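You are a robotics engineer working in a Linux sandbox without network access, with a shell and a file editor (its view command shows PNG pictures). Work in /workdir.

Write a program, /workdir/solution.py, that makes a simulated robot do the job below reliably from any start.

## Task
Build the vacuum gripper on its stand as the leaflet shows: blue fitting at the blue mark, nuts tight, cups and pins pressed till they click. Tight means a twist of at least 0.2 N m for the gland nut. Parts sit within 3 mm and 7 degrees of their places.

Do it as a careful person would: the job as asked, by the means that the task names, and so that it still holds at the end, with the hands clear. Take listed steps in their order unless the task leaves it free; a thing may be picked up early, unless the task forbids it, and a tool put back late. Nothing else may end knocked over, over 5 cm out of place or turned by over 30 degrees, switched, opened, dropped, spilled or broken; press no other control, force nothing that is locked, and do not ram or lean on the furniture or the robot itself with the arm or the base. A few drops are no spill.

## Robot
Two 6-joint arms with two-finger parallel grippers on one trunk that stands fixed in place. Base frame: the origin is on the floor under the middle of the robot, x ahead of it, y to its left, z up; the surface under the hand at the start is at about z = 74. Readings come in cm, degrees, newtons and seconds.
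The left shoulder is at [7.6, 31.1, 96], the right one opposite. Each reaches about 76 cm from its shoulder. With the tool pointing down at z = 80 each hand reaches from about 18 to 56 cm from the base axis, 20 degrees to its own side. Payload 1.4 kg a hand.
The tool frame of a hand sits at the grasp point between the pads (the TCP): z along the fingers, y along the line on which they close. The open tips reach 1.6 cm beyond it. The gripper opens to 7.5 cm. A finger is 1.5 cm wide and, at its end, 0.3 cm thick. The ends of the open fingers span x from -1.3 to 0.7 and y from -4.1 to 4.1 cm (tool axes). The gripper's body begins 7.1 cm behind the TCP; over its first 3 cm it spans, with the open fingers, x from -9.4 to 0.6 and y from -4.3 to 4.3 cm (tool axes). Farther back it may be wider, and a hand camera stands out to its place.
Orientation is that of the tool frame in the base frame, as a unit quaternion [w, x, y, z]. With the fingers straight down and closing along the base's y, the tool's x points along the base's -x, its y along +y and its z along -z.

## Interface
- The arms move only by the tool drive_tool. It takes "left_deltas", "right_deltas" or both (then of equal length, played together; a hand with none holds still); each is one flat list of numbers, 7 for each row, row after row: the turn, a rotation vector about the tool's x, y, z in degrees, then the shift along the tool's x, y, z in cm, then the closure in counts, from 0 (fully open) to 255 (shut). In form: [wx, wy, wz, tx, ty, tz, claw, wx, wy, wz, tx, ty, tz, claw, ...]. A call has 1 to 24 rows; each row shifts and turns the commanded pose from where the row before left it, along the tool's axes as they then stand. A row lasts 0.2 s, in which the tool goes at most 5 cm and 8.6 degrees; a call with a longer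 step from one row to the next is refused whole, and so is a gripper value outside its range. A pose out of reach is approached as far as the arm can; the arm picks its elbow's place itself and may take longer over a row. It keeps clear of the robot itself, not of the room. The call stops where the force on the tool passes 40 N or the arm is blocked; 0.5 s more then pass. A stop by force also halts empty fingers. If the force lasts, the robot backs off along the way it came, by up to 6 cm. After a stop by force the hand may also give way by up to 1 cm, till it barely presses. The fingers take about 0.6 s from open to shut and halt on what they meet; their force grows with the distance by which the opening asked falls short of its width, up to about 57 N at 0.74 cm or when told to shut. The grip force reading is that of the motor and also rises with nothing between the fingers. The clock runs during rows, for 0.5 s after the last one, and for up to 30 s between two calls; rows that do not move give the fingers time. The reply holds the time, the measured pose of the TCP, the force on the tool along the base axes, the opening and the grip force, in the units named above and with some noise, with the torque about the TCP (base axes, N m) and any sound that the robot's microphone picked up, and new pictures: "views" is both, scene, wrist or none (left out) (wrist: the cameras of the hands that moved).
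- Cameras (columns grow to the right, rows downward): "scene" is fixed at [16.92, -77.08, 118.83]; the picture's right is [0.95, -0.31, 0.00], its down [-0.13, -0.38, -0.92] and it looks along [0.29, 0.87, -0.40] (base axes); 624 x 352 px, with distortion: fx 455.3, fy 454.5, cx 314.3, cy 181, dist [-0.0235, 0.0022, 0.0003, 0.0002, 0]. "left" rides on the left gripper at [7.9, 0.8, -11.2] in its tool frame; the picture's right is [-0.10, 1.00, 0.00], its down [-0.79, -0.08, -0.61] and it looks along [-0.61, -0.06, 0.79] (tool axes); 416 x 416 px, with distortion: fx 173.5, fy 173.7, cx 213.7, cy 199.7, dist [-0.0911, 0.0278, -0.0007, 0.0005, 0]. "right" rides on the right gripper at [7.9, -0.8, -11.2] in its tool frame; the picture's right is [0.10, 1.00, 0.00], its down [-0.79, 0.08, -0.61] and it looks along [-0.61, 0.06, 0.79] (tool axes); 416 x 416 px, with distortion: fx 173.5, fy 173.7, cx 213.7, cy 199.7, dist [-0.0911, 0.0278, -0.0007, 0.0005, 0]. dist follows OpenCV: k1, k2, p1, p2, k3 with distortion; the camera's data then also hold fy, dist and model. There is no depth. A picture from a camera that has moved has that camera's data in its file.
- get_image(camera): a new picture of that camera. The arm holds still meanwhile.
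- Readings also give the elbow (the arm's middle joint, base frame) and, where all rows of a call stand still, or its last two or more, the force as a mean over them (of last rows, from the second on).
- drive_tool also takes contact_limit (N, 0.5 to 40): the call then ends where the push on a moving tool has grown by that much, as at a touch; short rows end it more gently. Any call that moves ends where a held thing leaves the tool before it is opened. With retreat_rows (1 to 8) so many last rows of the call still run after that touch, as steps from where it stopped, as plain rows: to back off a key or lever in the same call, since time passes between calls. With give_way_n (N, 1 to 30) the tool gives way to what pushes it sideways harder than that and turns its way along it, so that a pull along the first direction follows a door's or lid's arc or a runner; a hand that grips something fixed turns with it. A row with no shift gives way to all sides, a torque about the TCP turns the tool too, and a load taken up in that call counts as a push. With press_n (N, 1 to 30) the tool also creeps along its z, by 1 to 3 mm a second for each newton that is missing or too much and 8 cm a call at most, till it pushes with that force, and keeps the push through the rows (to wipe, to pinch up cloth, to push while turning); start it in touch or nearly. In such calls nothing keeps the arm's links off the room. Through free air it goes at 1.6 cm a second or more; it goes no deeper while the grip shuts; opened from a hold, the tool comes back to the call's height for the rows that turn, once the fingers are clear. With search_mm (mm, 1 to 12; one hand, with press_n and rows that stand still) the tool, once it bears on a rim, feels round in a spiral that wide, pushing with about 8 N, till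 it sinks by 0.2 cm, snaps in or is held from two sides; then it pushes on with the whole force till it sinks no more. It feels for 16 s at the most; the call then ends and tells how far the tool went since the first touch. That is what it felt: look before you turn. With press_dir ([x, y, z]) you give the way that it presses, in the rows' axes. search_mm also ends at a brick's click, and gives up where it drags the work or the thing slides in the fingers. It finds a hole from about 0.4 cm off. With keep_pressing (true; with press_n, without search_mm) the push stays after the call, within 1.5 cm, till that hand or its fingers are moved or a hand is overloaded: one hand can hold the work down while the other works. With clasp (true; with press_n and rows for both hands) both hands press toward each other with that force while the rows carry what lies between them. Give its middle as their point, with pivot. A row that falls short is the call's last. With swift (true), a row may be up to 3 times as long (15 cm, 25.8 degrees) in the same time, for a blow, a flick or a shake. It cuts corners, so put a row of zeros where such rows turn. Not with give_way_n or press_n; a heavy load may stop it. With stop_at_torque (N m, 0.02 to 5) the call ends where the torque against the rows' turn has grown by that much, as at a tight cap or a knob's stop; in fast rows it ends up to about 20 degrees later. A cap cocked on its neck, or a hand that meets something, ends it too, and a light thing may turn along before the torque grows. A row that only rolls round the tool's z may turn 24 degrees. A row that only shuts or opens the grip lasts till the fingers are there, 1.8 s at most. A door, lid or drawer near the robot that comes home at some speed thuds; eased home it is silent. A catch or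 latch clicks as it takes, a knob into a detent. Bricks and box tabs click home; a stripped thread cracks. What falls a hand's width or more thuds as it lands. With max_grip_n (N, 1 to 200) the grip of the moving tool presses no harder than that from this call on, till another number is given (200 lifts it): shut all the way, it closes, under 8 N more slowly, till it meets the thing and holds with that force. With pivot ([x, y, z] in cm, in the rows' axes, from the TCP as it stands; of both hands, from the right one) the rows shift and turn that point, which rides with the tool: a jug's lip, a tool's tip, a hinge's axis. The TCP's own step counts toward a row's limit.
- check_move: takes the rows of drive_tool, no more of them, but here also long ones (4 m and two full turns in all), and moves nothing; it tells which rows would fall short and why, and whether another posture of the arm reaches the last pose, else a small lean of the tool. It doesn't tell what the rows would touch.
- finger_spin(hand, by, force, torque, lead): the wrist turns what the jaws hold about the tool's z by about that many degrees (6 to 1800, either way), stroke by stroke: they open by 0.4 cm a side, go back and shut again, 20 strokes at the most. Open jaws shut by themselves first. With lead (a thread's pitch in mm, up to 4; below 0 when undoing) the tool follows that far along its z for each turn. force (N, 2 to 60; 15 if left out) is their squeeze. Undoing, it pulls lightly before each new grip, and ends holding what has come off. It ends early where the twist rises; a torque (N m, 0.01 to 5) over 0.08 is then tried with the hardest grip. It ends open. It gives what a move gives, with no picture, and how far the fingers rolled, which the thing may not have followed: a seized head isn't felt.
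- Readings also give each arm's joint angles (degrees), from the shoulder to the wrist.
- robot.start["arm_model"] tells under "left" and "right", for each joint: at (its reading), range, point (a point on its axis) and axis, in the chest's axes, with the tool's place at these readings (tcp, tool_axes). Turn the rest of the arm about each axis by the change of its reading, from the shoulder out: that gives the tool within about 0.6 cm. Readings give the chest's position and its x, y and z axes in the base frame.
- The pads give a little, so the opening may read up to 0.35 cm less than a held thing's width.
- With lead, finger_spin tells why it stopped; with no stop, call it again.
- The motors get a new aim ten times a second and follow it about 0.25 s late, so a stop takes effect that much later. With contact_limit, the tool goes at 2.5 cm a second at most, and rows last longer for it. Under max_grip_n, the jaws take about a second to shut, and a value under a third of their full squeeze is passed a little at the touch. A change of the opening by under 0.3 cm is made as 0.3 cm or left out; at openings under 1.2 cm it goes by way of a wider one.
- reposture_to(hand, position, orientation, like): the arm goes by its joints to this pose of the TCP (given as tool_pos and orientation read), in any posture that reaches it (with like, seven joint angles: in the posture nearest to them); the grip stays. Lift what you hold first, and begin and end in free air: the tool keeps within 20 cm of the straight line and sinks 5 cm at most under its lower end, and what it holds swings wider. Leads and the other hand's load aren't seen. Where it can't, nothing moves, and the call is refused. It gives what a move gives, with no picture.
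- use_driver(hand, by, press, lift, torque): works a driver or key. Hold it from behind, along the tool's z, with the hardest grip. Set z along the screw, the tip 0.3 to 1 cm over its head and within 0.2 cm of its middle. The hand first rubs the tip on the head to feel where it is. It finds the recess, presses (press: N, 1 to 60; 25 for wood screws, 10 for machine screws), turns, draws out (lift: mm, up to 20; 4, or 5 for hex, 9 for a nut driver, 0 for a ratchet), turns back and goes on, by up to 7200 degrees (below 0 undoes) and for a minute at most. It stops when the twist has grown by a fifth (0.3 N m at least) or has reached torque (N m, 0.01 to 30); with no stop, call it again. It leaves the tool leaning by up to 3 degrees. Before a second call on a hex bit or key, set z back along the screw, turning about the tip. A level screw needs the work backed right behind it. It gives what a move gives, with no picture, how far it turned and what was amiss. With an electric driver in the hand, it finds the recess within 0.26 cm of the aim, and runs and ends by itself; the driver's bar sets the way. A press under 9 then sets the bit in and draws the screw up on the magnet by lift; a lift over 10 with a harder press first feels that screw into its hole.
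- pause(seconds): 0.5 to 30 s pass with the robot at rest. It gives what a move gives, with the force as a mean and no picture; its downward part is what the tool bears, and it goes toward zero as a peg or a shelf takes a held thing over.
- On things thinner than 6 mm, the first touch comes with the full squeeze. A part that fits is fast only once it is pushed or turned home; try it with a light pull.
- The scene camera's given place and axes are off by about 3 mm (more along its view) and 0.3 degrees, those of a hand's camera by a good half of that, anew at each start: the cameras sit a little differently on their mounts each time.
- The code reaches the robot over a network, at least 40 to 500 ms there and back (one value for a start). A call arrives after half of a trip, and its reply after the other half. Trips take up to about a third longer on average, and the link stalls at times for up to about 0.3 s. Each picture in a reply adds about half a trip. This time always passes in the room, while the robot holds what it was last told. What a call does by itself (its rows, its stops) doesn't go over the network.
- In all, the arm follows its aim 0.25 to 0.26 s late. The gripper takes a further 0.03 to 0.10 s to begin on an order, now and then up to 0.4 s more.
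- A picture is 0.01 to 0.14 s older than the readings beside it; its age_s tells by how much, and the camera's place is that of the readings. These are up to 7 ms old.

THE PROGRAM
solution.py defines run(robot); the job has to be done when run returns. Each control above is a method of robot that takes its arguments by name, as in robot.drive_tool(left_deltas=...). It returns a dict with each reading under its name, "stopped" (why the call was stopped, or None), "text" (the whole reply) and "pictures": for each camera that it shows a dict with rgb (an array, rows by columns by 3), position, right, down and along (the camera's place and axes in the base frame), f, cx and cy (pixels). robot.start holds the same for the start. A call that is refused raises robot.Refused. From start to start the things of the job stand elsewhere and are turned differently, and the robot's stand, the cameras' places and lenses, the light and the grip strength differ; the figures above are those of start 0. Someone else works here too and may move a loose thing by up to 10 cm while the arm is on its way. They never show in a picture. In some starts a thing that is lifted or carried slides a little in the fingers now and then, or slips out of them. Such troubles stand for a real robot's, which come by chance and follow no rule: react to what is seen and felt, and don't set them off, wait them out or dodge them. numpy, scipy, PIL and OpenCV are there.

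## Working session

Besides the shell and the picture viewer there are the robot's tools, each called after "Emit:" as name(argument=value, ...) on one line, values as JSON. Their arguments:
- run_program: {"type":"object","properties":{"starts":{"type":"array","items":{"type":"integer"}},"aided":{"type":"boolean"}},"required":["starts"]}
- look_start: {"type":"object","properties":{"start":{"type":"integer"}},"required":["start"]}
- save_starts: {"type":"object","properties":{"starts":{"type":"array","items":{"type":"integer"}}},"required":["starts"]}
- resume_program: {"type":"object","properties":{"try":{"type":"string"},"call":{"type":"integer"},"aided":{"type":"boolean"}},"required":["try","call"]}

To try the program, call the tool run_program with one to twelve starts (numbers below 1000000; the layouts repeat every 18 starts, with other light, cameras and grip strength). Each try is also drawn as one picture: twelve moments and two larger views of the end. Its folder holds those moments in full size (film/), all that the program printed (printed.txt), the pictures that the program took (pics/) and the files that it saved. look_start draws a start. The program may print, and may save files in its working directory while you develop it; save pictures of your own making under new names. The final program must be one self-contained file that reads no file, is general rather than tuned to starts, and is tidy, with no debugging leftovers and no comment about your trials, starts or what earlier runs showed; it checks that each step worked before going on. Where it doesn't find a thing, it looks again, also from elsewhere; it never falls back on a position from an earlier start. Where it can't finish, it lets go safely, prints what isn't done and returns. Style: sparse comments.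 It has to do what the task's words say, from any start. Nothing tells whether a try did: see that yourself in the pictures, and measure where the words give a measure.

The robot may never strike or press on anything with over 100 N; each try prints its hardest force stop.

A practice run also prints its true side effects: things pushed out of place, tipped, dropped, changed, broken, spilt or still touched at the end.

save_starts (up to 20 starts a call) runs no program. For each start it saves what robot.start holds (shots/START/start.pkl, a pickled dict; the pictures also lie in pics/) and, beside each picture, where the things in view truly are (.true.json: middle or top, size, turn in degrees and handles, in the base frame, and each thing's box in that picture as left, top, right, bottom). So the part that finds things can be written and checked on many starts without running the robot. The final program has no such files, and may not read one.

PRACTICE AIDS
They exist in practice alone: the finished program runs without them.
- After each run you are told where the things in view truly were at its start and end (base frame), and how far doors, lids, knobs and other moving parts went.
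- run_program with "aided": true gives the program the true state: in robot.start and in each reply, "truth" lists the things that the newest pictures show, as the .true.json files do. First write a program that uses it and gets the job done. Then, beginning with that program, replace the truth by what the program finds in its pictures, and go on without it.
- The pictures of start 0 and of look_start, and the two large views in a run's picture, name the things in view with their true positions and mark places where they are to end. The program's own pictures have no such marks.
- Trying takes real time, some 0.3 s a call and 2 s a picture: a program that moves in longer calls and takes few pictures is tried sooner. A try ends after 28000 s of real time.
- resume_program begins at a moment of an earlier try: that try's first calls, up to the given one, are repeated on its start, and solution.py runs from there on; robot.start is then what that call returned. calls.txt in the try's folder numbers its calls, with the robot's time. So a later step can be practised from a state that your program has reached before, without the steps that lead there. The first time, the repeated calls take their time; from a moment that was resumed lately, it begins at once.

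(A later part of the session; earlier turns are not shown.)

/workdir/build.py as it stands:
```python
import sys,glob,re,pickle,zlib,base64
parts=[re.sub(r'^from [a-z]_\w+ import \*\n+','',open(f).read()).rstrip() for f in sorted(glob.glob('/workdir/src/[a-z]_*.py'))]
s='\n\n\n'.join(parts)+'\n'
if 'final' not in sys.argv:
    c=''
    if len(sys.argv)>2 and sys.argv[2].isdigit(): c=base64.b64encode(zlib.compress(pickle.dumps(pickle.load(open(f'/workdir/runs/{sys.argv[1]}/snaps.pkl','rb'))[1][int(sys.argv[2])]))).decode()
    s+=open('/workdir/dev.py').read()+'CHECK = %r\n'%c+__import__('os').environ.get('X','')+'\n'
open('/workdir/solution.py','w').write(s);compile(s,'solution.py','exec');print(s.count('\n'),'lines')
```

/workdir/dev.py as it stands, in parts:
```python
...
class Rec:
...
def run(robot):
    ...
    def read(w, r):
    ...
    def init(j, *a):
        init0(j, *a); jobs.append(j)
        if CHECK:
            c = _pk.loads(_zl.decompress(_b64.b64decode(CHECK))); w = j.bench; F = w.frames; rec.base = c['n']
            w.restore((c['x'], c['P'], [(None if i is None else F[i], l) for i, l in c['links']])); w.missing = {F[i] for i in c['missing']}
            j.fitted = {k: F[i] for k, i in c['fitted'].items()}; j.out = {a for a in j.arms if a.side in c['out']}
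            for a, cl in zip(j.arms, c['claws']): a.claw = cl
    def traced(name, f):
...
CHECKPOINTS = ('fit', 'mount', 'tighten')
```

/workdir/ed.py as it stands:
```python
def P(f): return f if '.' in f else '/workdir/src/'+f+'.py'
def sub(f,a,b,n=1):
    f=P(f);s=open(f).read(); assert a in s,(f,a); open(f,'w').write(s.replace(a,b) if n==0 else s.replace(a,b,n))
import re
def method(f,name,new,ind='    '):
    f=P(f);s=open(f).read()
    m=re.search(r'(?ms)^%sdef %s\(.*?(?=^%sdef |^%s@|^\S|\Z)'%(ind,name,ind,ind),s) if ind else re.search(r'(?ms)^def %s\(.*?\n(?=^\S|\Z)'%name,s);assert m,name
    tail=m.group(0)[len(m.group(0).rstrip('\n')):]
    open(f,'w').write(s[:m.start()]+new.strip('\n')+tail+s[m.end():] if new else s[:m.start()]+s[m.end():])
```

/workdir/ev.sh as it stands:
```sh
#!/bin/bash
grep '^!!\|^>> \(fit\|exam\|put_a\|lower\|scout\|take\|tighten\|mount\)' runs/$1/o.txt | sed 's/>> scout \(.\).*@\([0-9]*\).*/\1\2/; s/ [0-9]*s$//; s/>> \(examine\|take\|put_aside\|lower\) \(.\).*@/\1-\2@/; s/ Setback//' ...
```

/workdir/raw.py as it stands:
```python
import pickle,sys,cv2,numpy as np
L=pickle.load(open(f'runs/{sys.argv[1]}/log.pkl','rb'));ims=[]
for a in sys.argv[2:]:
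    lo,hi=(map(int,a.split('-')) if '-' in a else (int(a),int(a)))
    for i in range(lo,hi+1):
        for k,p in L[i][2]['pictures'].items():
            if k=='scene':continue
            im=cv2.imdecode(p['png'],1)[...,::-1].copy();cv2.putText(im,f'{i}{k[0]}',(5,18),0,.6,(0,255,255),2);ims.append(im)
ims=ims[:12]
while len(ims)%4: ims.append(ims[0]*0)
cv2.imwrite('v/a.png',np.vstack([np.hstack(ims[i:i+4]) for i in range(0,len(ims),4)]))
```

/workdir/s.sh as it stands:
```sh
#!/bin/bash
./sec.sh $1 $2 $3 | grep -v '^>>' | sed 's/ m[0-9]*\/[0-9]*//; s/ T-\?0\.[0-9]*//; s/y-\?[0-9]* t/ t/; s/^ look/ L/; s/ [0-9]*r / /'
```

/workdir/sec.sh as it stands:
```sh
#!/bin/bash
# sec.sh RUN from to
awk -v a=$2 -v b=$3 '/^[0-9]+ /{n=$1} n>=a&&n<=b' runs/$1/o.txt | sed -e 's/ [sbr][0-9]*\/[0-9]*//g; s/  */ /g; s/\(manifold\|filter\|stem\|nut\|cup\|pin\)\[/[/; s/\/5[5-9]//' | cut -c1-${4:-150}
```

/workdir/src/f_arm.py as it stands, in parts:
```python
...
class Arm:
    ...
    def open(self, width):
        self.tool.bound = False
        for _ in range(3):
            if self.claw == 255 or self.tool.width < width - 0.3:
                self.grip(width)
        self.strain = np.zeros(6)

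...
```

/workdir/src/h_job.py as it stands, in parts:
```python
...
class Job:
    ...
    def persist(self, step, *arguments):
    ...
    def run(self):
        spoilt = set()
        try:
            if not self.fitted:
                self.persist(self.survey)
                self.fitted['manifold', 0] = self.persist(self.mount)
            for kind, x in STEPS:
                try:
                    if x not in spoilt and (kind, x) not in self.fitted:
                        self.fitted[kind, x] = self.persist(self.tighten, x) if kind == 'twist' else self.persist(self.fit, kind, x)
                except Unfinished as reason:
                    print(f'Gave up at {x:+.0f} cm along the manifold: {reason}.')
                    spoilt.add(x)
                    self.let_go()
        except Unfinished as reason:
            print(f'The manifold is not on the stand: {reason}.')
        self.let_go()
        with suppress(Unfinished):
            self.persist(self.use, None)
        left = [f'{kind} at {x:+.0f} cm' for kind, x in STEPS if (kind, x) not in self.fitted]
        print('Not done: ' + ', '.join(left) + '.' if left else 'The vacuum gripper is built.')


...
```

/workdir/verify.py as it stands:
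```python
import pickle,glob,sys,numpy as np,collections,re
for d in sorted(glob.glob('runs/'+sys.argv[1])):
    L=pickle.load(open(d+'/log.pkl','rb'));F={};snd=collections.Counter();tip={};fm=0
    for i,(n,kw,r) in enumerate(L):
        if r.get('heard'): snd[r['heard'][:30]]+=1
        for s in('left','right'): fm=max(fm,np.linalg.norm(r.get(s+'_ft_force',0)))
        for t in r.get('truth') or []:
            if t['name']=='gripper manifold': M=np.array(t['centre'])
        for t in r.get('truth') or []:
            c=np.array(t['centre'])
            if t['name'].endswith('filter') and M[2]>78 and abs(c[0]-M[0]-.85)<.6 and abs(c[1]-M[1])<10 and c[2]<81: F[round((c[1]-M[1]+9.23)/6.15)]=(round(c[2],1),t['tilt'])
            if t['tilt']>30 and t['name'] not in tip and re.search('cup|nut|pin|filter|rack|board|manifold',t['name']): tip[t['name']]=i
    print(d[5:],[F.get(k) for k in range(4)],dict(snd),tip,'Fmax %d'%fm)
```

View /workdir/v/a.png

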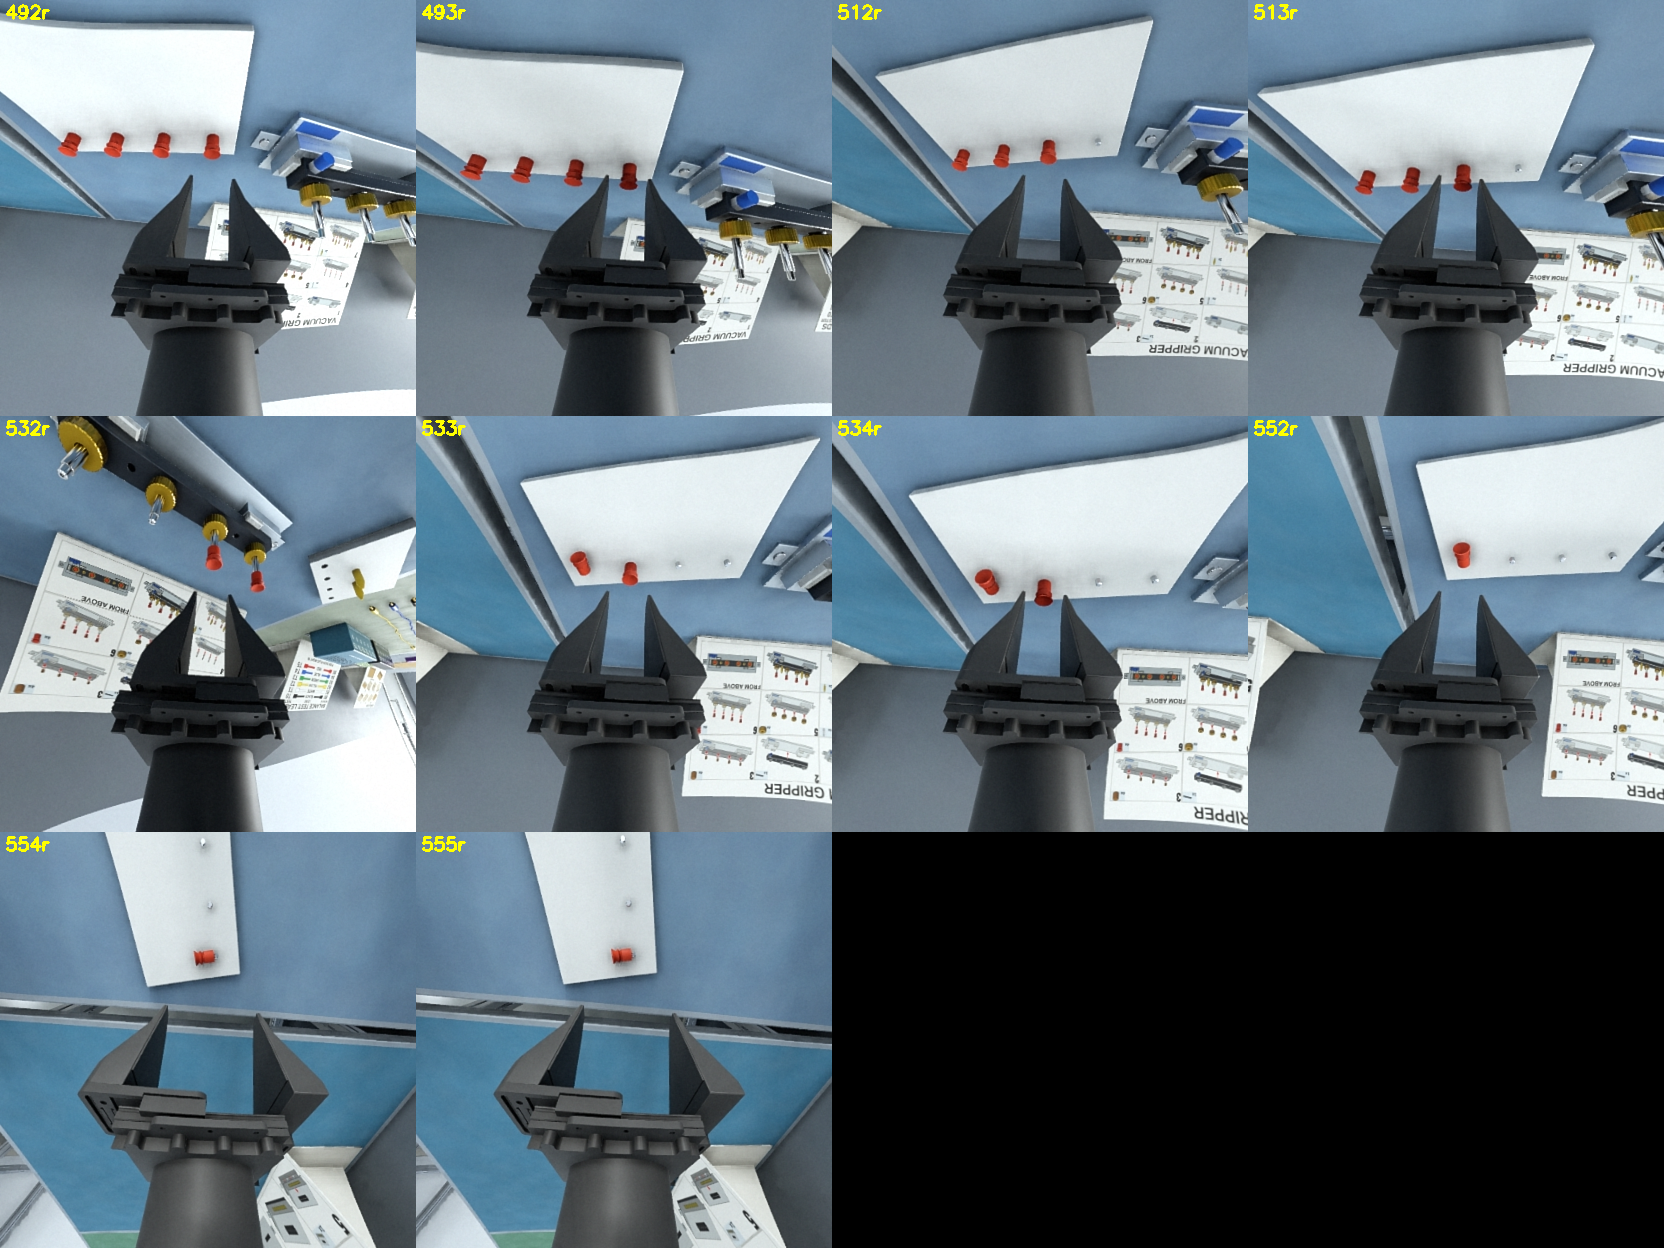

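```bash
cd /workdir && ./ev.sh 025_start77 'cup' 120; python raw.py 025_start77 492-493 512-513 531-537 552-555
```

```text
fit cup -9.23 @491 take-r@491 
fit cup -3.08 @511 take-r@511 
fit cup 3.08 @532 take-r@532 
fit cup 9.23 @551 take-r@551 !! take a cup is gone @552 
fit cup 9.23 @553 r553 examine-c@554 r554 r555 !! found cup [44.9 -30.5 75.5] [-.97 -.21 .09] @556  take-r@556 put_aside
fit cup 9.23 @579 r579 examine-c@580 r580 r581 !! found cup [26.8 -11.7 75.0] [-.00 .00 1.00] @582  take-r@582 
```

View /workdir/v/a.png

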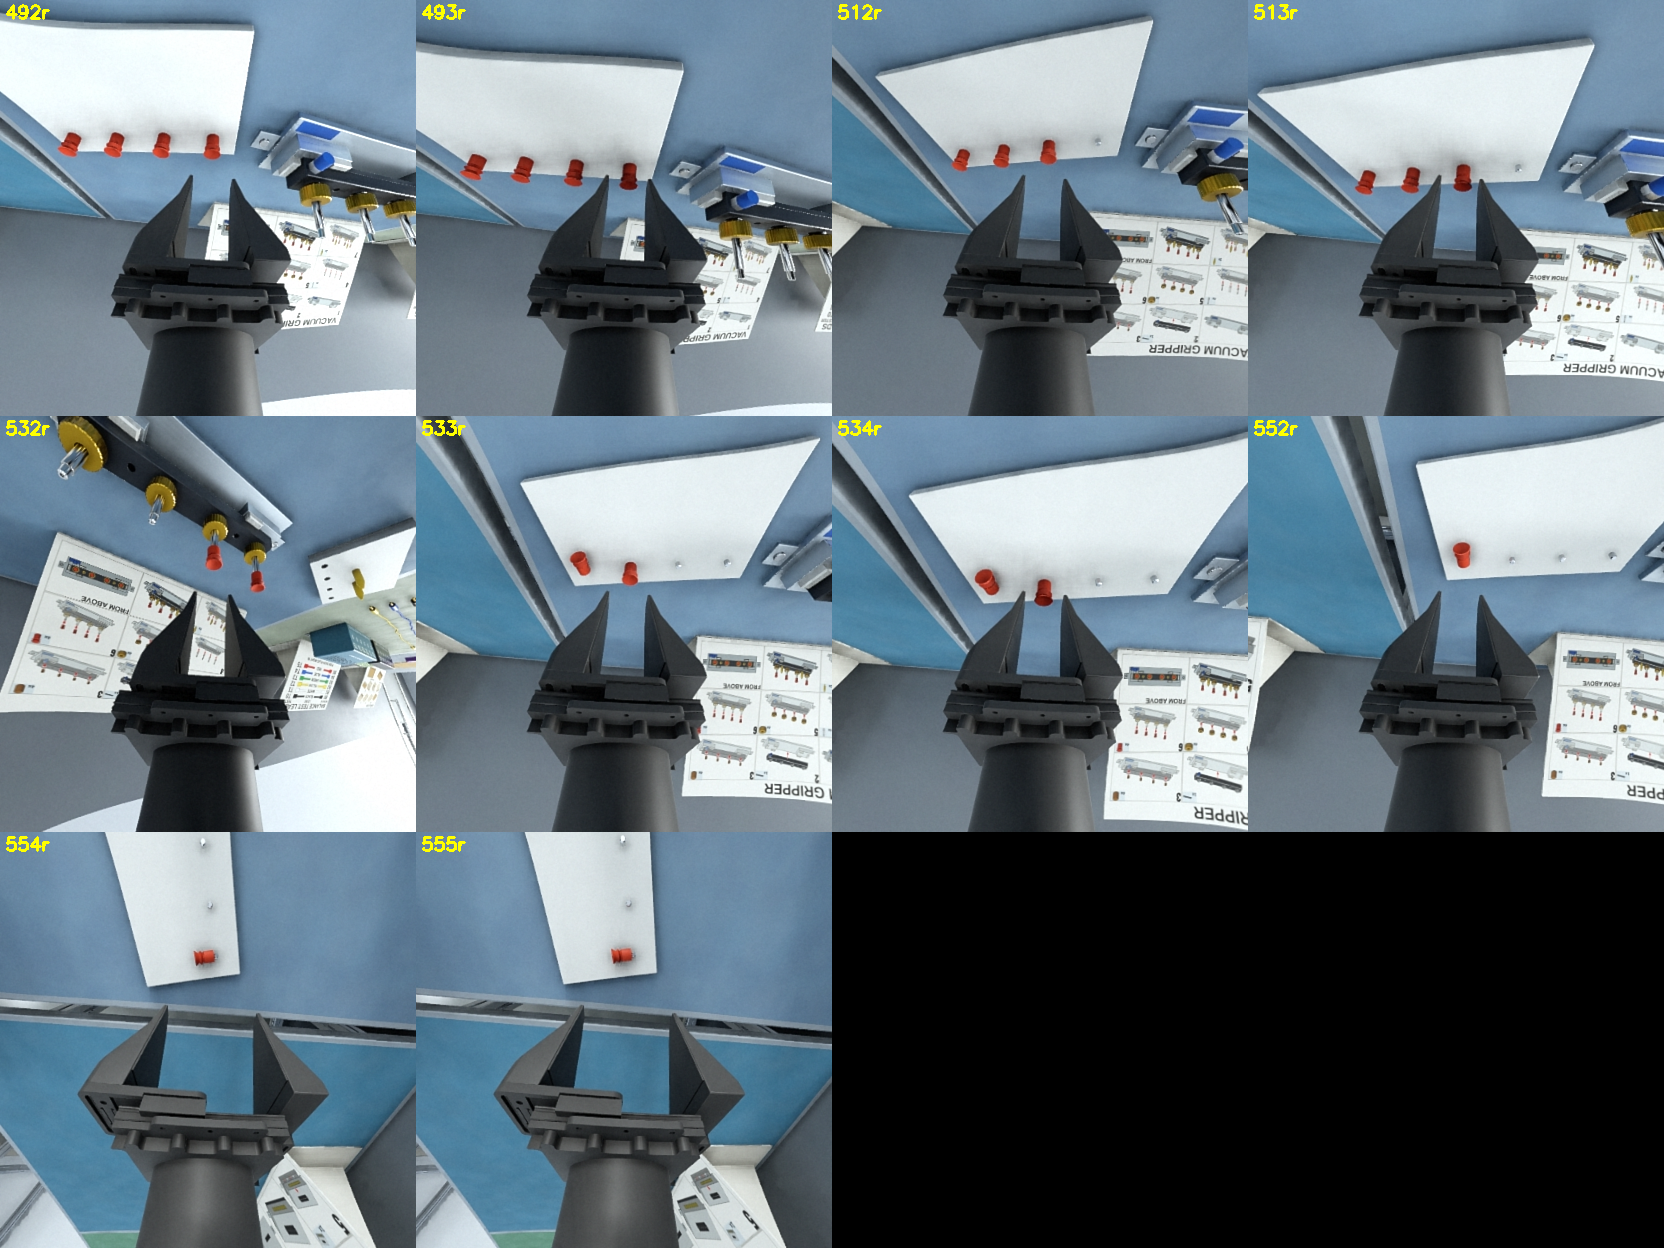

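```bash
cd /workdir && ./s.sh 025_start77 511 522 | cut -c1-150; python raw.py 025_start77 513-521 497-499
```

```text
511 6r [41.82 11.82 90.06] F[0 1 -4] w2.58/0 ~[.4 -.2 .1] t1
 L [-.05 .06 -.01] [-9.25 .01 6.35][.4 .6]96/47
512 18r [42.77 -21.42 81.07] F[0 -0 3] w3.18/0 ~[.4 -.2 .1] t1
 L [.01 .01 .04] [-9.25 .01 6.34][.4 .5]0/0
513 5r [42.99 -21.32 77.85] F[-1 -1 4] w3.18/0 ~[.4 -.2 .1] t1
 L [-.00 -.06 -.01] [-9.25 .01 6.34][.4 .5]0/0
514 3r [43.28 -21.15 77.31] F[-0 -0 2] w3.18/0 ~[.4 -.2 .1] t1
515 3r [43.09 -21.11 76.91] F[-3 -1 3] w3.18/0 ~[.4 -.2 .1] t1
516 2r max_gri=15 [43.09 -21.04 76.90] F[1 -0 2] w1.26/13 ~[.4 -.2 .1] t1
517 5r [23.96 1.84 1.76][-.1 -.1] F[5 2 -3] w1.44/20 ~[.4 -.2 .0] t5
 L [-.04 -.02 -.03] [23.99 1.82 1.77][-.3 -.2]80/21
518 2r [23.98 1.85 1.84][-.3 -.1] F[-3 -1 -1] w1.41 ~[.4 -.2 .1] t5
519 17r [-3.25 .40 9.63][.5 -.5] F[-2 -3 2] w1.41 ~[.5 -.3 .1] t5
 L [-.06 .05 .03] m88 [-3.29 .35 9.67][.4 -.6]68/21
520 3r [-2.85 -.21 8.14][.0 -.4] F[7 7 0] w1.41 ~[.6 -.0 -.1] t5
521 3r [-3.18 .04 8.13][.4 -.7] F[0 -0 3] w1.41 ~[.6 .0 -.0] t5
 L [.14 -.10 .03] [-3.07 .20 8.15][.3 -1.0]89/21
522 3r [-3.01 .06 7.69][.2 -.9] F[1 1 2] w1.41 ~[.5 -.2 -.1] t5
```

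View /workdir/v/a.png

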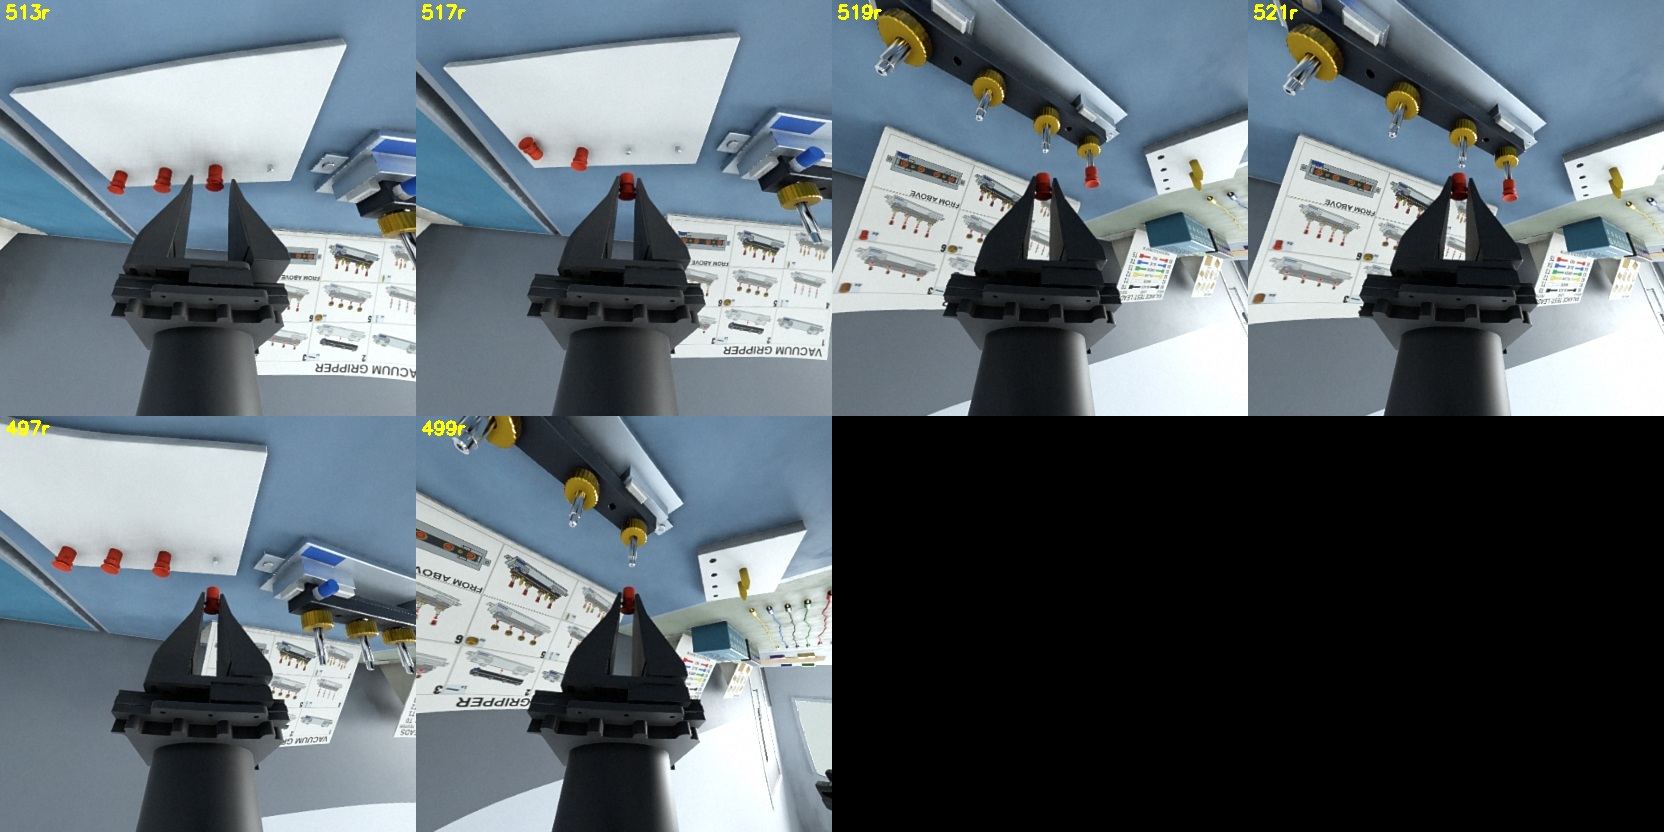

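```bash
cd /workdir && for d in runs/025_*; do echo -n "${d:14} "; grep -A1 'max_gri=15' $d/o.txt | grep -o 'w[0-9.]*/[0-9]*' | tr '\n' ' '; echo; done; cat cuppick.py | head -30
```

```text
72 w1.29/13 w1.29/13 w1.29/10 w1.29/11 w1.26/13 w1.26/14 w1.22/13 w1.22/13 
74 w1.30/11 w1.30/11 w1.33/9 w1.33/9 w1.25/14 w1.25/14 w1.25/13 w1.25/14 
75 w1.27/13 w1.27/12 w1.26/13 w1.27/12 w1.27/13 w1.27/13 w1.29/13 w1.29/12 
76 w1.27/12 w1.25/14 w1.27/12 w1.27/12 w1.30/11 w1.27/11 w1.27/12 w1.27/11 
77 w1.26/13 w1.26/13 w1.26/13 w1.44/20 w1.26/14 w1.26/14 w1.26/14 w1.26/14 w1.26/12 w1.26/13 
78 w1.29/10 w1.29/10 w1.27/13 w1.27/13 w1.28/12 w1.28/12 w1.28/13 w1.29/12 
79 w1.30/11 w1.30/11 w1.27/14 w1.26/13 w1.26/14 w1.26/14 w1.30/12 w1.30/12 
80 w1.29/13 w1.29/12 w1.29/10 w1.29/10 w1.29/11 w1.29/12 w1.26/12 w1.26/13 
82 w1.25/14 w1.25/14 w1.30/14 w1.27/14 w1.25/14 w1.25/13 w1.32/9 w1.27/14 
84 w1.33/9 w1.33/9 w1.29/12 w1.29/11 w1.27/10 w1.27/10 w1.27/11 w1.26/11 
86 w1.29/11 w1.29/12 w1.27/12 w1.44/19 w1.29/12 w1.29/11 w1.27/12 w1.27/13 
87 w1.27/11 w1.27/12 w1.30/13 w1.30/12 w1.27/13 w1.27/13 w1.27/12 w1.27/13 
import sys,re
for d in sys.argv[1:]:
    L=open(f'runs/{d}/o.txt').read().split('\n');out=[]
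    for i,l in enumerate(L):
        if re.match(r'>> take \w+ cup',l):
            for j in range(i+1,min(i+14,len(L))):
                if L[j].startswith(('!!','>>')): break
                if L[j][0].isdigit() and ' cup[' in L[j]:
                    w=lambda s:re.search(r' w(\S+)/',s)[1]
                    k=[x for x in L[j+1:j+6] if x[0].isdigit()][0]
                    b=re.search(r' b(\d+)/',L[j+1])
                    out.append('%s %s>%s>%s F%s b%s%s'%(L[j].split()[0],w(L[j-1]),w(L[j]),w(k),re.search(r'F\[\S+ \S+ (\S+)\]',L[j-1])[1],b and b[1],'!'*('heard' in L[j]+k)));break
    print(d[:3],d[9:],' | '.join(out[:4]))
```

```bash
cd /workdir && cat src/a_kin.py src/c_shapes.py src/e_find.py
```

```text
from collections import defaultdict
from contextlib import suppress
from functools import cache, cached_property
from itertools import product
from types import SimpleNamespace

import cv2
import numpy as np
from scipy.linalg import block_diag
from scipy.ndimage import binary_closing, binary_dilation, binary_fill_holes, gaussian_filter1d
from scipy.spatial import ConvexHull
from scipy.spatial.transform import Rotation

DOWN = np.diag([-1.0, 1.0, -1.0])
UP = np.array([0.0, 0.0, 1.0])


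def rot(v):
    return cv2.Rodrigues(np.radians(np.asarray(v, float)))[0]


def rotvec(R):
    return np.degrees(Rotation.from_matrix(R).as_rotvec())


def rz(a):
    return rot([0, 0, a])


def unit(v):
    return v / np.maximum(np.linalg.norm(v, axis=-1, keepdims=True), 1e-12)


def wrap(a):
    return (a + 180.0) % 360.0 - 180.0


def adjoint(p, R):
    """Turns a twist (cm, degrees) in the frame (p, R) into one about the base origin."""
    A = np.zeros((6, 6))
    A[:3, :3] = A[3:, 3:] = R
    A[:3, 3:] = np.radians([[0, -p[2], p[1]], [p[2], 0, -p[0]], [-p[1], p[0], 0]] @ R)
    return A


def compose(a, b):
    return a[0] + a[1] @ b[0], a[1] @ b[1]


def invert(a):
    return -a[1].T @ a[0], a[1].T


def nudge(twist):
    return twist[:3], rot(twist[3:])


def aim(heading, tilt):
    return rz(heading) @ rot([0, -tilt, 0]) @ DOWN


class Kinematics:
    JOINTS = [0, 1, 3, 4, 5, 6]

    def __init__(self, start, side):
        m = start['arm_model'][side]
        origin, axes = np.array(start['chest position']), np.array(start['chest axes']).T
        self.at = np.array(m['at'])[self.JOINTS]
        self.range = np.array(m['range'])[self.JOINTS]
        self.point = np.array(m['point'])[self.JOINTS] @ axes.T + origin
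        self.axis = unit(np.array(m['axis'])[self.JOINTS] @ axes.T)
        self.tcp = axes @ np.array(m['tcp']) + origin
        self.tool = Rotation.from_matrix(axes @ np.array(m['tool_axes']).T).as_matrix()
        P, A = self.point, self.axis
        self.base = P[0, :2]
        self.shoulder = np.linalg.norm(P[1, :2] - self.base), P[1, 2]
        wrist = P[4] + A[4] * ((P[5] - P[4]) @ A[4])
        self.links = [np.linalg.norm(v) for v in (P[2] - P[1], P[3] - P[2], wrist - P[3])]
        self.offset = self.tool.T @ (self.tcp - wrist)
        mirror = np.sign(A[0, 2])
        self.sign = np.array([mirror, 1, 1, 1, mirror, mirror])
        self.zero = np.zeros(6)
        self.zero = self.at - self.inverse(self.tcp, self.tool)

    def chain(self, q):
        R, t, points, axes = np.eye(3), np.zeros(3), [], []
        for p, a, d in zip(self.point, self.axis, q - self.at):
            points.append(R @ p + t)
            axes.append(R @ a)
            R = R @ rot(a * d)
            t = points[-1] - R @ p
        return R @ self.tcp + t, R @ self.tool, np.array(points), np.array(axes)

    def forward(self, q):
        return self.chain(q)[:2]

    def inverse(self, p, R):
        a, b, c = self.links
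        wrist = p - R @ self.offset
        yaw = np.arctan2(*(wrist[:2] - self.base)[::-1])
        out = np.array([np.cos(yaw), np.sin(yaw), 0.0])
        side = np.array([-out[1], out[0], 0.0])
        z = R[:, 2]
        pitch = np.arctan2(z @ out, z[2]) % (2 * np.pi)
        r = (wrist[:2] - self.base) @ out[:2] - c * np.sin(pitch) - self.shoulder[0]
        h = wrist[2] - c * np.cos(pitch) - self.shoulder[1]
        cos = (r * r + h * h - a * a - b * b) / (2 * a * b)
        if abs(cos) > 1:
            return None
        elbow = np.arccos(cos)
        upper = np.arctan2(r, h) - np.arctan2(b * np.sin(elbow), a + b * cos)
        hinge = np.cos(pitch) * out - np.sin(pitch) * UP
        roll = np.arctan2(-hinge @ R[:, 1], hinge @ R[:, 0])
        raw = [yaw, upper, elbow, pitch - upper - elbow, -np.arcsin(z @ side), roll]
        return self.zero + self.sign * np.degrees(raw)

    def margin(self, q):
        """Degrees left to the joints' limits, the stretched elbow, and the hand camera's touch of the upper arm."""
        if q is None:
            return -99.0
        margin = min((q - self.range[:, 0]).min(), (self.range[:, 1] - q).min(), q[2] - self.zero[2])
        if q[2] > 105:
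            p, R, points, _ = self.chain(q)
            limb = np.vstack([np.linspace(points[0] - 6 * UP, points[1], 5), np.linspace(points[1], points[2], 10)])
            gap = np.linalg.norm(np.maximum(np.abs((limb - p) @ R - [5.5, 0, -12.2]) - [5.5, 2.6, 2.4], 0), axis=1).min()
            margin = min(margin, 4 * (gap - 4.8))
        return margin


def read_pose(reply, side):
    w, x, y, z = reply[side + '_orientation']
    return np.array(reply[side + '_tool_pos'], float), Rotation.from_quat([x, y, z, w]).as_matrix()
from b_vis import *

PORTS = (-9.23, -3.08, 3.08, 9.23)
PIN_HOLES = (-6.155, 6.155)
BED, BAR_TOP, PORT_TOP = 2.57, 2.02, 3.0


def stand_solids():
    solids = [box(-12.96, 12.96, -3.95, 3.95, 0, 0.75, 'alu', 1, 1, 0), box(8.5, 12.54, -3.76, -2.56, 0.75, 0.77, 'blue'),
              box(-15.17, 15.17, -1.16, 1.16, 0, 0.38, 'alu', 0.7, 1, 0)]
    for k in (1, -1):
        solids += [box(k * 6.04, k * 12.18, -2.37, 2.37, 0.75, BED, 'alu', 0.5, 0.6, 0),
                   box(k * 11.27, k * 12.1, -1.18, 1.18, BED, 3.3, 'white', 0.3, 0.5, 0)]
        solids += [box(k * 6.3, k * 8.52, j * 1.56, j * 2.34, BED, 3.3, 'white', 0.3, 0.5, 0) for j in (1, -1)]
    return solids


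def manifold_solids():
    solids = [box(-11.2, 11.2, -1.5, 1.5, 0, BAR_TOP, 'bar', 1, 0.3, 0.05), box(9.2, 10.4, -3.2, -2.1, 0.4, 1.6, 'blue', 0),
              box(9.2, 10.4, -2.1, -1.5, 0.4, 1.6, 'chrome', 0)]
    for x in PORTS:
        solids += [Cone(BAR_TOP, PORT_TOP, 0.715, 0.715, 'chrome', 0.7, x), Cone(PORT_TOP, PORT_TOP + 0.002, 0.54, 0.54, 'hole', 1, x)]
    return solids + [Cone(BAR_TOP, BAR_TOP + 0.002, 0.36, 0.36, 'hole', 1, x) for x in PIN_HOLES]


def turned(material, *profile, weight=1.0):
    return [Cone(z0, z1, r0, r1, material, weight) for (z0, r0), (z1, r1) in zip(profile, profile[1:]) if z1 > z0]


def finger_solids(sign, width):
    levels = [(1.6, -0.7, 0.28), (-1.1, -2.68, 0.745), (-4, -4.39, 1.95), (-5.2, -9.4, 2.4), (-7.1, -9.4, 2.4)]
    rings = [[(x, sign * (width / 2 + y), z) for x, y in ((0.6, 0), (0.6, t), (back, 0), (back, t / 2))] for z, back, t in levels]
    return [Hull(a + b, 'hand', float(i < 2)) for i, (a, b) in enumerate(zip(rings, rings[1:]))]


def hand_solids(width):
    palm = [box(-9.4, 0.6, -4.3, 4.3, -10.1, -6, 'hand', 0), Cone(-22, -10, 3, 3, 'hand', 0, -4.4)]
    return finger_solids(1, width) + finger_solids(-1, width) + palm


@cache
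def surface(solid):
    if isinstance(solid, Cone):
        s, a = np.meshgrid(np.linspace(0, 1, int(solid.length / 0.4) + 2), np.radians(np.arange(0, 360, 30)))
        r = solid.r0 + (solid.r1 - solid.r0) * s
        return solid.foot + np.stack([r * np.cos(a), r * np.sin(a), s * solid.length], -1).reshape(-1, 3)
    low, high = solid.points.min(0), solid.points.max(0)
    axes = [np.linspace(a, b, int((b - a) / 0.7) + 2) for a, b in zip(low[:2], high[:2])]
    return np.stack(np.meshgrid(*axes, high[2]), -1).reshape(-1, 3)


@cache
def hand_hulls(width):
    bulk = [box(-10, 1.4, -4.8, 4.8, -20, -5.6, 'hand'), box(-10, -4, -width / 2 - 2, width / 2 + 2, -6, -3.6, 'hand'),
            box(0, 10.9, -2.6, 2.6, -14.5, -9.8, 'hand')]
    return finger_solids(1, width)[:3] + finger_solids(-1, width)[:3] + bulk


SOLIDS = {
    'stand': stand_solids(),
    'manifold': manifold_solids(),
    'rack': [box(-8, 8, -6.49, 6.49, 0, 1.8, 'white', 1, 0.5, 0.05)],
    'board': [box(-9.49, 9.49, -5.49, 5.49, 0, 0.8, 'white', 1, 0.5, 0.05)],
    'filter': turned('bronze', (0, 0.455), (1.2, 0.455)),
    'stem': turned('mirror', (0, 0.42), (1.1, 0.42), (1.1, 0.7), (1.3, 0.7), (1.3, 0.42), (4.3, 0.42), (4.3, 0.28), (5.3, 0.28), weight=0.5),
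    'nut': turned('brass', (0, 1.3), (1.4, 1.3)) + [Cone(1.4, 1.402, 0.44, 0.44, 'hole', 0.3), Cone(-0.002, 0, 0.78, 0.78, 'hole', 0.3)],
    'cup': turned('red', (0, 0.62), (1.24, 0.62), (1.38, 0.73), (1.6, 0.55), (2.0, 0.79)),
    'pin': turned('pin', (0, 0.3), (1.2, 0.3), (1.2, 0.575), (3.63, 0.575), (4.85, 0.23))}

SLOTS = {
    'rack': [('filter', x, -4.5, 1.8) for x in (-6, -2, 2, 6)] + [('stem', x, 4.5, 0.7) for x in (-6, -2, 2, 6)]
    + [('pin', x, 0, 0.6) for x in (-2, 2)],
    'board': [(kind, x, y, 0.8) for kind, y in (('nut', -2.8), ('cup', 3.0)) for x in (-7.2, -2.4, 2.4, 7.2)]}

# How a loose part can rest: the lean of its axis and the height of its foot.
RESTS = {'filter': [(0, 0), (90, 0.455)], 'stem': [(95, 0.8)], 'nut': [(0, 0), (180, 1.4), (90, 1.3)],
         'cup': [(0, 0), (180, 2.0), (85, 0.62)], 'pin': [(90, 0.575)]}
SOCKETED = ('stem', 'pin')
LENGTHS = {'filter': 1.2, 'stem': 5.3, 'nut': 1.4, 'cup': 2.0, 'pin': 5.0}
from d_est import *

NOWHERE = np.array([-500.0, 0, TABLE]), np.eye(3)
CELL = 0.5
GRID = np.stack(np.meshgrid(np.arange(10, 80, CELL), np.arange(-52, 60, CELL), indexing='ij'), -1)


class Bench(World):
    """The things of the job, and the ways to find them in pictures."""

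    def __init__(self, start):
        super().__init__()
        self.tools = {side: Tool(self, start, side) for side in ('left', 'right')}
        self.refresh()
        self.cameras = {side: hand_camera(self, tool) for side, tool in self.tools.items()}
        self.large = [Frame(self, kind, None, NOWHERE, [0] * 6) for kind in ('stand', 'rack', 'board', 'manifold')]
        self.stand, self.rack, self.board, self.manifold = self.large
        self.parts = [Frame(self, kind, tray, (np.array(p, float), np.eye(3)), [0.03, 0.03, 0.01, 0.5, 0.5, 0])
                      for tray in (self.rack, self.board) for kind, *p in SLOTS[tray.kind]]
        self.homes = {part: part.local for part in self.parts}
        self.missing, self.last_seen = set(self.large), {}

    def read(self, reply):
        for tool in self.tools.values():
            tool.read(reply)
        self.refresh()

    def in_sight(self, view, X):
        rays = unit(np.reshape(X, (-1, 3)) - view.p)
        return view.within(view.project(X)) & (cast(list(self.tools.values()), view.p, rays)[1] == 0)

    def plan_view(self, body):
        """Points of the body and of a rim of mat as seen from above, by colour class, in the body's frame."""
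        cells = np.mgrid[-17:17.1:CELL, -9:9.1:CELL, :1].reshape(3, -1).T
        eye = body.at([0, 0, 2000])
        rays = unit(body.at(cells) - eye)
        depth, material, _, _ = cast(self.bodies(body), eye, rays)
        cells[:, 2] = np.where(material > 0, (eye + rays * depth[:, None] - body.p) @ body.R[:, 2], 0.6)
        solid = (material > 0).reshape(69, -1)
        rim = (binary_dilation(solid, iterations=3) & ~binary_dilation(solid)).ravel()
        shade = np.array([SHADES.get(name, '') for name in MATERIALS])[material]
        shade[(material == 0) & ~rim] = ''
        return {name: cells[shade == name] for name in set(shade) - {''}}

    def locate(self, view, body):
        """Best colour match of a thing that stands on the table: its score and pose."""
        coarse = GRID[::2, ::2]
        seen = self.in_sight(view, np.dstack([coarse, np.full(coarse.shape[:2], TABLE + 1.5)]))
        seen = seen.reshape(coarse.shape[:2]).repeat(2, 0).repeat(2, 1)
        layers, best = [], (0.0, body.pose)
        for name, points in self.plan_view(body).items():
            uv = view.project(np.dstack([GRID, np.full(GRID.shape[:2], TABLE + points[:, 2].mean())])).reshape(GRID.shape)
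            layer = np.clip(view.sample(uv, view.shades[name].astype(np.float32)), 0, 1)
            if name in ('yellow', 'red', 'blue'):
                layer = (cv2.dilate(layer, np.ones((3, 3))) + cv2.dilate(layer, np.ones((5, 5)))) / 2
            layers.append((np.where(view.within(uv) & seen, layer, 0.25).astype(np.float32), points))
        for yaw in range(0, 360, 5):
            score = on_mat(GRID).astype(np.float32)
            for layer, points in layers:
                kernel = np.zeros((73, 73), np.float32)
                np.add.at(kernel, tuple(np.rint(rz(yaw)[:2] @ points.T / CELL).astype(int) + 36), 1 / len(points))
                score *= np.maximum(cv2.filter2D(layer, -1, kernel, borderType=cv2.BORDER_CONSTANT), 0)
            if score.max() > best[0]:
                best = score.max(), (np.r_[GRID.reshape(-1, 2)[score.argmax()], TABLE], rz(yaw))
        return best[0] ** (3 / len(layers)), best[1]

    def agreement(self, view, *bodies):
        fits = [view.fits[b] for b in self.bodies() if b.kind != 'stem' and set(bodies) & set(b.lineage())]
        share, amount = np.reshape(fits, (-1, 2)).T
        return share @ amount / max(amount.sum(), 1e-6)

    def acquire(self, view, body):
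        """Finds a thing on the table afresh; keeps the result only where its whole outline fits."""
        score, (p, R) = self.locate(view, body)
        saved, best = self.save(), (0.72, None, view.fits)
        corners = np.array([[x, y, 1.0] for x in (0.9, -0.9) for y in (0.8, -0.8)]) * body.solids[0].points.max(0)
        for along in (0, -1.2, 1.2, -2.4, 2.4) if score > 0.35 else ():
            self.restore(saved)
            self.place(body, None, (p + R[:, 0] * along, R), [10, 10, 0.01, 0.03, 0.03, 30])
            self.expect(body, view.camera, compose(invert(view.camera.pose), body.pose), [1.2, 1.2, 99, 99, 99, 4])
            self.observe(view)
            self.observe(view)
            fit = min(view.fits[body][0], self.agreement(view, body)) + 0.1 * (body is self.manifold)
            if fit > best[0] and self.in_sight(view, body.at(corners)).sum() >= 3:
                best = fit, self.save(), view.fits
        self.restore(best[1] or saved)
        view.p, view.R, view.fits = *view.camera.pose, best[2]
        if best[1]:
            self.missing.discard(body)

    def lose(self, body):
        self.missing.add(body)
        self.last_seen[body] = body.p
        self.place(body, None, NOWHERE, [0] * 6)

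    def strays(self, view, part):
        """Patches of a part's colour, on the mat or on a known thing, that nothing known explains, as lists of pixels."""
        height, width = view.rgb.shape[:2]
        rays = view.rays(np.mgrid[:height:2, :width:2].reshape(2, -1).T[:, ::-1] + 0.5)
        depth, material, _, _ = cast(self.bodies(), view.p, rays)
        material[~on_mat(view.p + rays * depth[:, None])] = -1
        material = material.reshape((height + 1) // 2, -1).repeat(2, 0).repeat(2, 1)[:height, :width]
        if part.kind == 'stem':
            mask = binary_closing(~view.shades['mat'] & ~binary_dilation(material != 0, iterations=3), iterations=2)
        else:
            plain = np.isin(material, [MATERIALS.index(name) for name in ('mat', 'white', 'alu', 'bar')])
            mask = view.shades[SHADES[MATERIALS[part.solids[0].material]]] & plain
        count, labels = cv2.connectedComponents(cv2.morphologyEx(np.uint8(mask), cv2.MORPH_OPEN, np.ones((3, 3))))
        patches = []
        for patch in (binary_fill_holes(labels == i) for i in range(1, count)):
            ring = binary_dilation(patch, iterations=6) & ~binary_dilation(patch, iterations=3)
            if patch.sum() < 2500 and (view.shades['mat'] | (material > 0))[ring].mean() > 0.5:
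                patches.append(np.argwhere(patch)[:, ::-1])
        return patches

    def explain(self, view, part, patch):
        """For each way in which a part can rest, the pose that looks most like the patch."""
        low, high = patch.min(0) - 14, patch.max(0) + 15
        uv = np.mgrid[low[0]:high[0], low[1]:high[1]].reshape(2, -1).T
        shown = np.zeros(high - low, bool)
        shown[tuple((patch - low).T)] = True
        shown, rays = shown.ravel(), view.rays(uv)
        behind = cast(self.bodies(), view.p, rays)[0] * view.within(uv, 0)
        for floor, (lean, height) in product((0, 0.78, 1.8), RESTS[part.kind]):
            for yaw in range(0, 360, 15) if lean % 180 else (0,):
                R = rz(yaw) @ rot([0, lean, 0])
                half = R[:, 2] * LENGTHS[part.kind] / 2
                spot = lambda pixels: view.on_table(pixels.mean(0), floor + height + half[2])[0]
                ghost = SimpleNamespace(p=spot(patch) - half, R=R, solids=part.solids, rest=(floor, lean, yaw))
                depth, _, owner, _ = cast(self.large, np.r_[spot(patch)[:2], TABLE + 20], -UP[None])
                if abs(20 - depth[0] - floor) > 0.2:
                    break
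                for _ in range(2):
                    depth, _, hit, _ = cast([ghost], view.p, rays)
                    drawn = (hit == 0) & (depth < behind)
                    if drawn.any():
                        ghost.p = ghost.p + spot(patch) - spot(uv[drawn])
                ghost.overlap, ghost.support = (drawn & shown).sum() / (drawn | shown).sum(), self.large[owner[0]] if floor else None
                yield ghost

    def guesses(self, view, part):
        return [ghost for patch in self.strays(view, part) for ghost in self.explain(view, part, patch) if ghost.overlap > 0.35]

    def recover(self, view, part, guesses, earlier):
        """Finds a lost part afresh from its guesses in two pictures; keeps the result only where its outline fits."""
        pairs = [(a.overlap + b.overlap - np.linalg.norm(a.p - b.p) / 5, a) for a in guesses for b in earlier if a.rest == b.rest]
        pairs.sort(key=lambda pair: -pair[0])
        saved, best = self.save(), (1.2, None)
        for score, ghost in (pair for pair in pairs[:6] if pair[0] > max(pairs[0][0] - 0.1, 0.8)):
            self.restore(saved)
            self.place(part, None, (ghost.p, ghost.R), [0.02] * 3 + [0.5] * 3)
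            self.loosen(part, [0.3, 0.3, 0, 0, 0, 8], (part.at(UP * LENGTHS[part.kind] / 2), np.eye(3)))
            self.attach(part, ghost.support)
            self.observe(view, self.missing - {part})
            score += view.fits[part][0] / 2 + 0.03 * part.R[2, 2]
            if score > best[0]:
                best = score, self.save()
        self.restore(best[1] or saved)
        view.p, view.R = view.camera.pose
        if best[1]:
            self.missing.discard(part)

    def filled(self, view, x):
        """Tells whether bronze shows in a port's mouth."""
        patch = np.mgrid[-0.3:0.31:0.1, -0.3:0.31:0.1, :1].reshape(3, -1).T
        spots = [x, 0, PORT_TOP], [x - 1.8 * np.sign(x), 0, BAR_TOP]
        colours = view.sample(np.array([view.project(self.manifold.at(patch + spot)) for spot in spots])).clip(0) + 10
        mouth, beside = np.log(colours[..., 0] / colours[..., 2])
        return mouth.mean() > np.median(beside) + 0.21

    def refit(self, view, body, spread, about=None):
        """Lets a body that fits badly move by about the spread, and keeps that where it fits clearly better."""
        saved, fits = self.save(), view.fits
        if fits[body][0] < 0.55 and body.kind != 'stem':
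            self.loosen(body, spread, about)
            self.observe(view, self.missing)
            if view.fits[body][0] < max(fits[body][0] + 0.2, 0.5):
                self.restore(saved)
                view.p, view.R, view.fits = *view.camera.pose, fits

    def digest(self, view):
        """Takes a picture in. A thing that is not where it was is sought nearby."""
        saved = self.save()
        self.observe(view, self.missing)
        shown = sorted((b for b in self.large if view.fits[b][1] > 20), key=lambda b: -view.fits[b][1])
        for body in [b for b in shown if not b.parent]:
            if self.agreement(view, *shown) > 0.55:
                break
            self.restore(saved)
            view.p, view.R = view.camera.pose
            score, pose = self.locate(view, body)
            if score > 0.35:
                self.expect(body, view.camera, compose(invert(view.camera.pose), pose), [1, 1, 99, 99, 99, 4])
            self.observe(view, self.missing)
        for body in shown:
            if body is not self.stand and not body.parent and self.agreement(view, body) < 0.4:
                self.restore(saved)
                self.loosen(body, [1, 1, 0, 0, 0, 5])
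                self.observe(view, self.missing)
                if self.agreement(view, body) < 0.7:
                    self.restore(saved)
                    self.observe(view, self.missing)
```

```bash
cd /workdir && python - <<'E'
from ed import *
sub('h_job',"""            if not self.fitted:
                self.persist(self.survey)
                self.fitted['manifold', 0] = self.persist(self.mount)
""","""            self.persist(self.survey)
            self.fitted['manifold', 0] = self.persist(self.mount)
""")
sub('h_job',"if x not in spoilt and (kind, x) not in self.fitted:","if x not in spoilt:")
s=open('dev.py').read()
s=s.replace("""            w = j.bench; F = w.frames
            if name in CHECKPOINTS:""","""            w = j.bench; F = w.frames
            key = {'survey': ('manifold', 0), 'mount': ('manifold', 0), 'tighten': ('twist', *a[:1]), 'fit': a}.get(name)
            if key in j.fitted: return j.fitted[key]
            if name in CHECKPOINTS:""")
open('dev.py','w').write(s)
E
python build.py
```

```text
1762 lines
```

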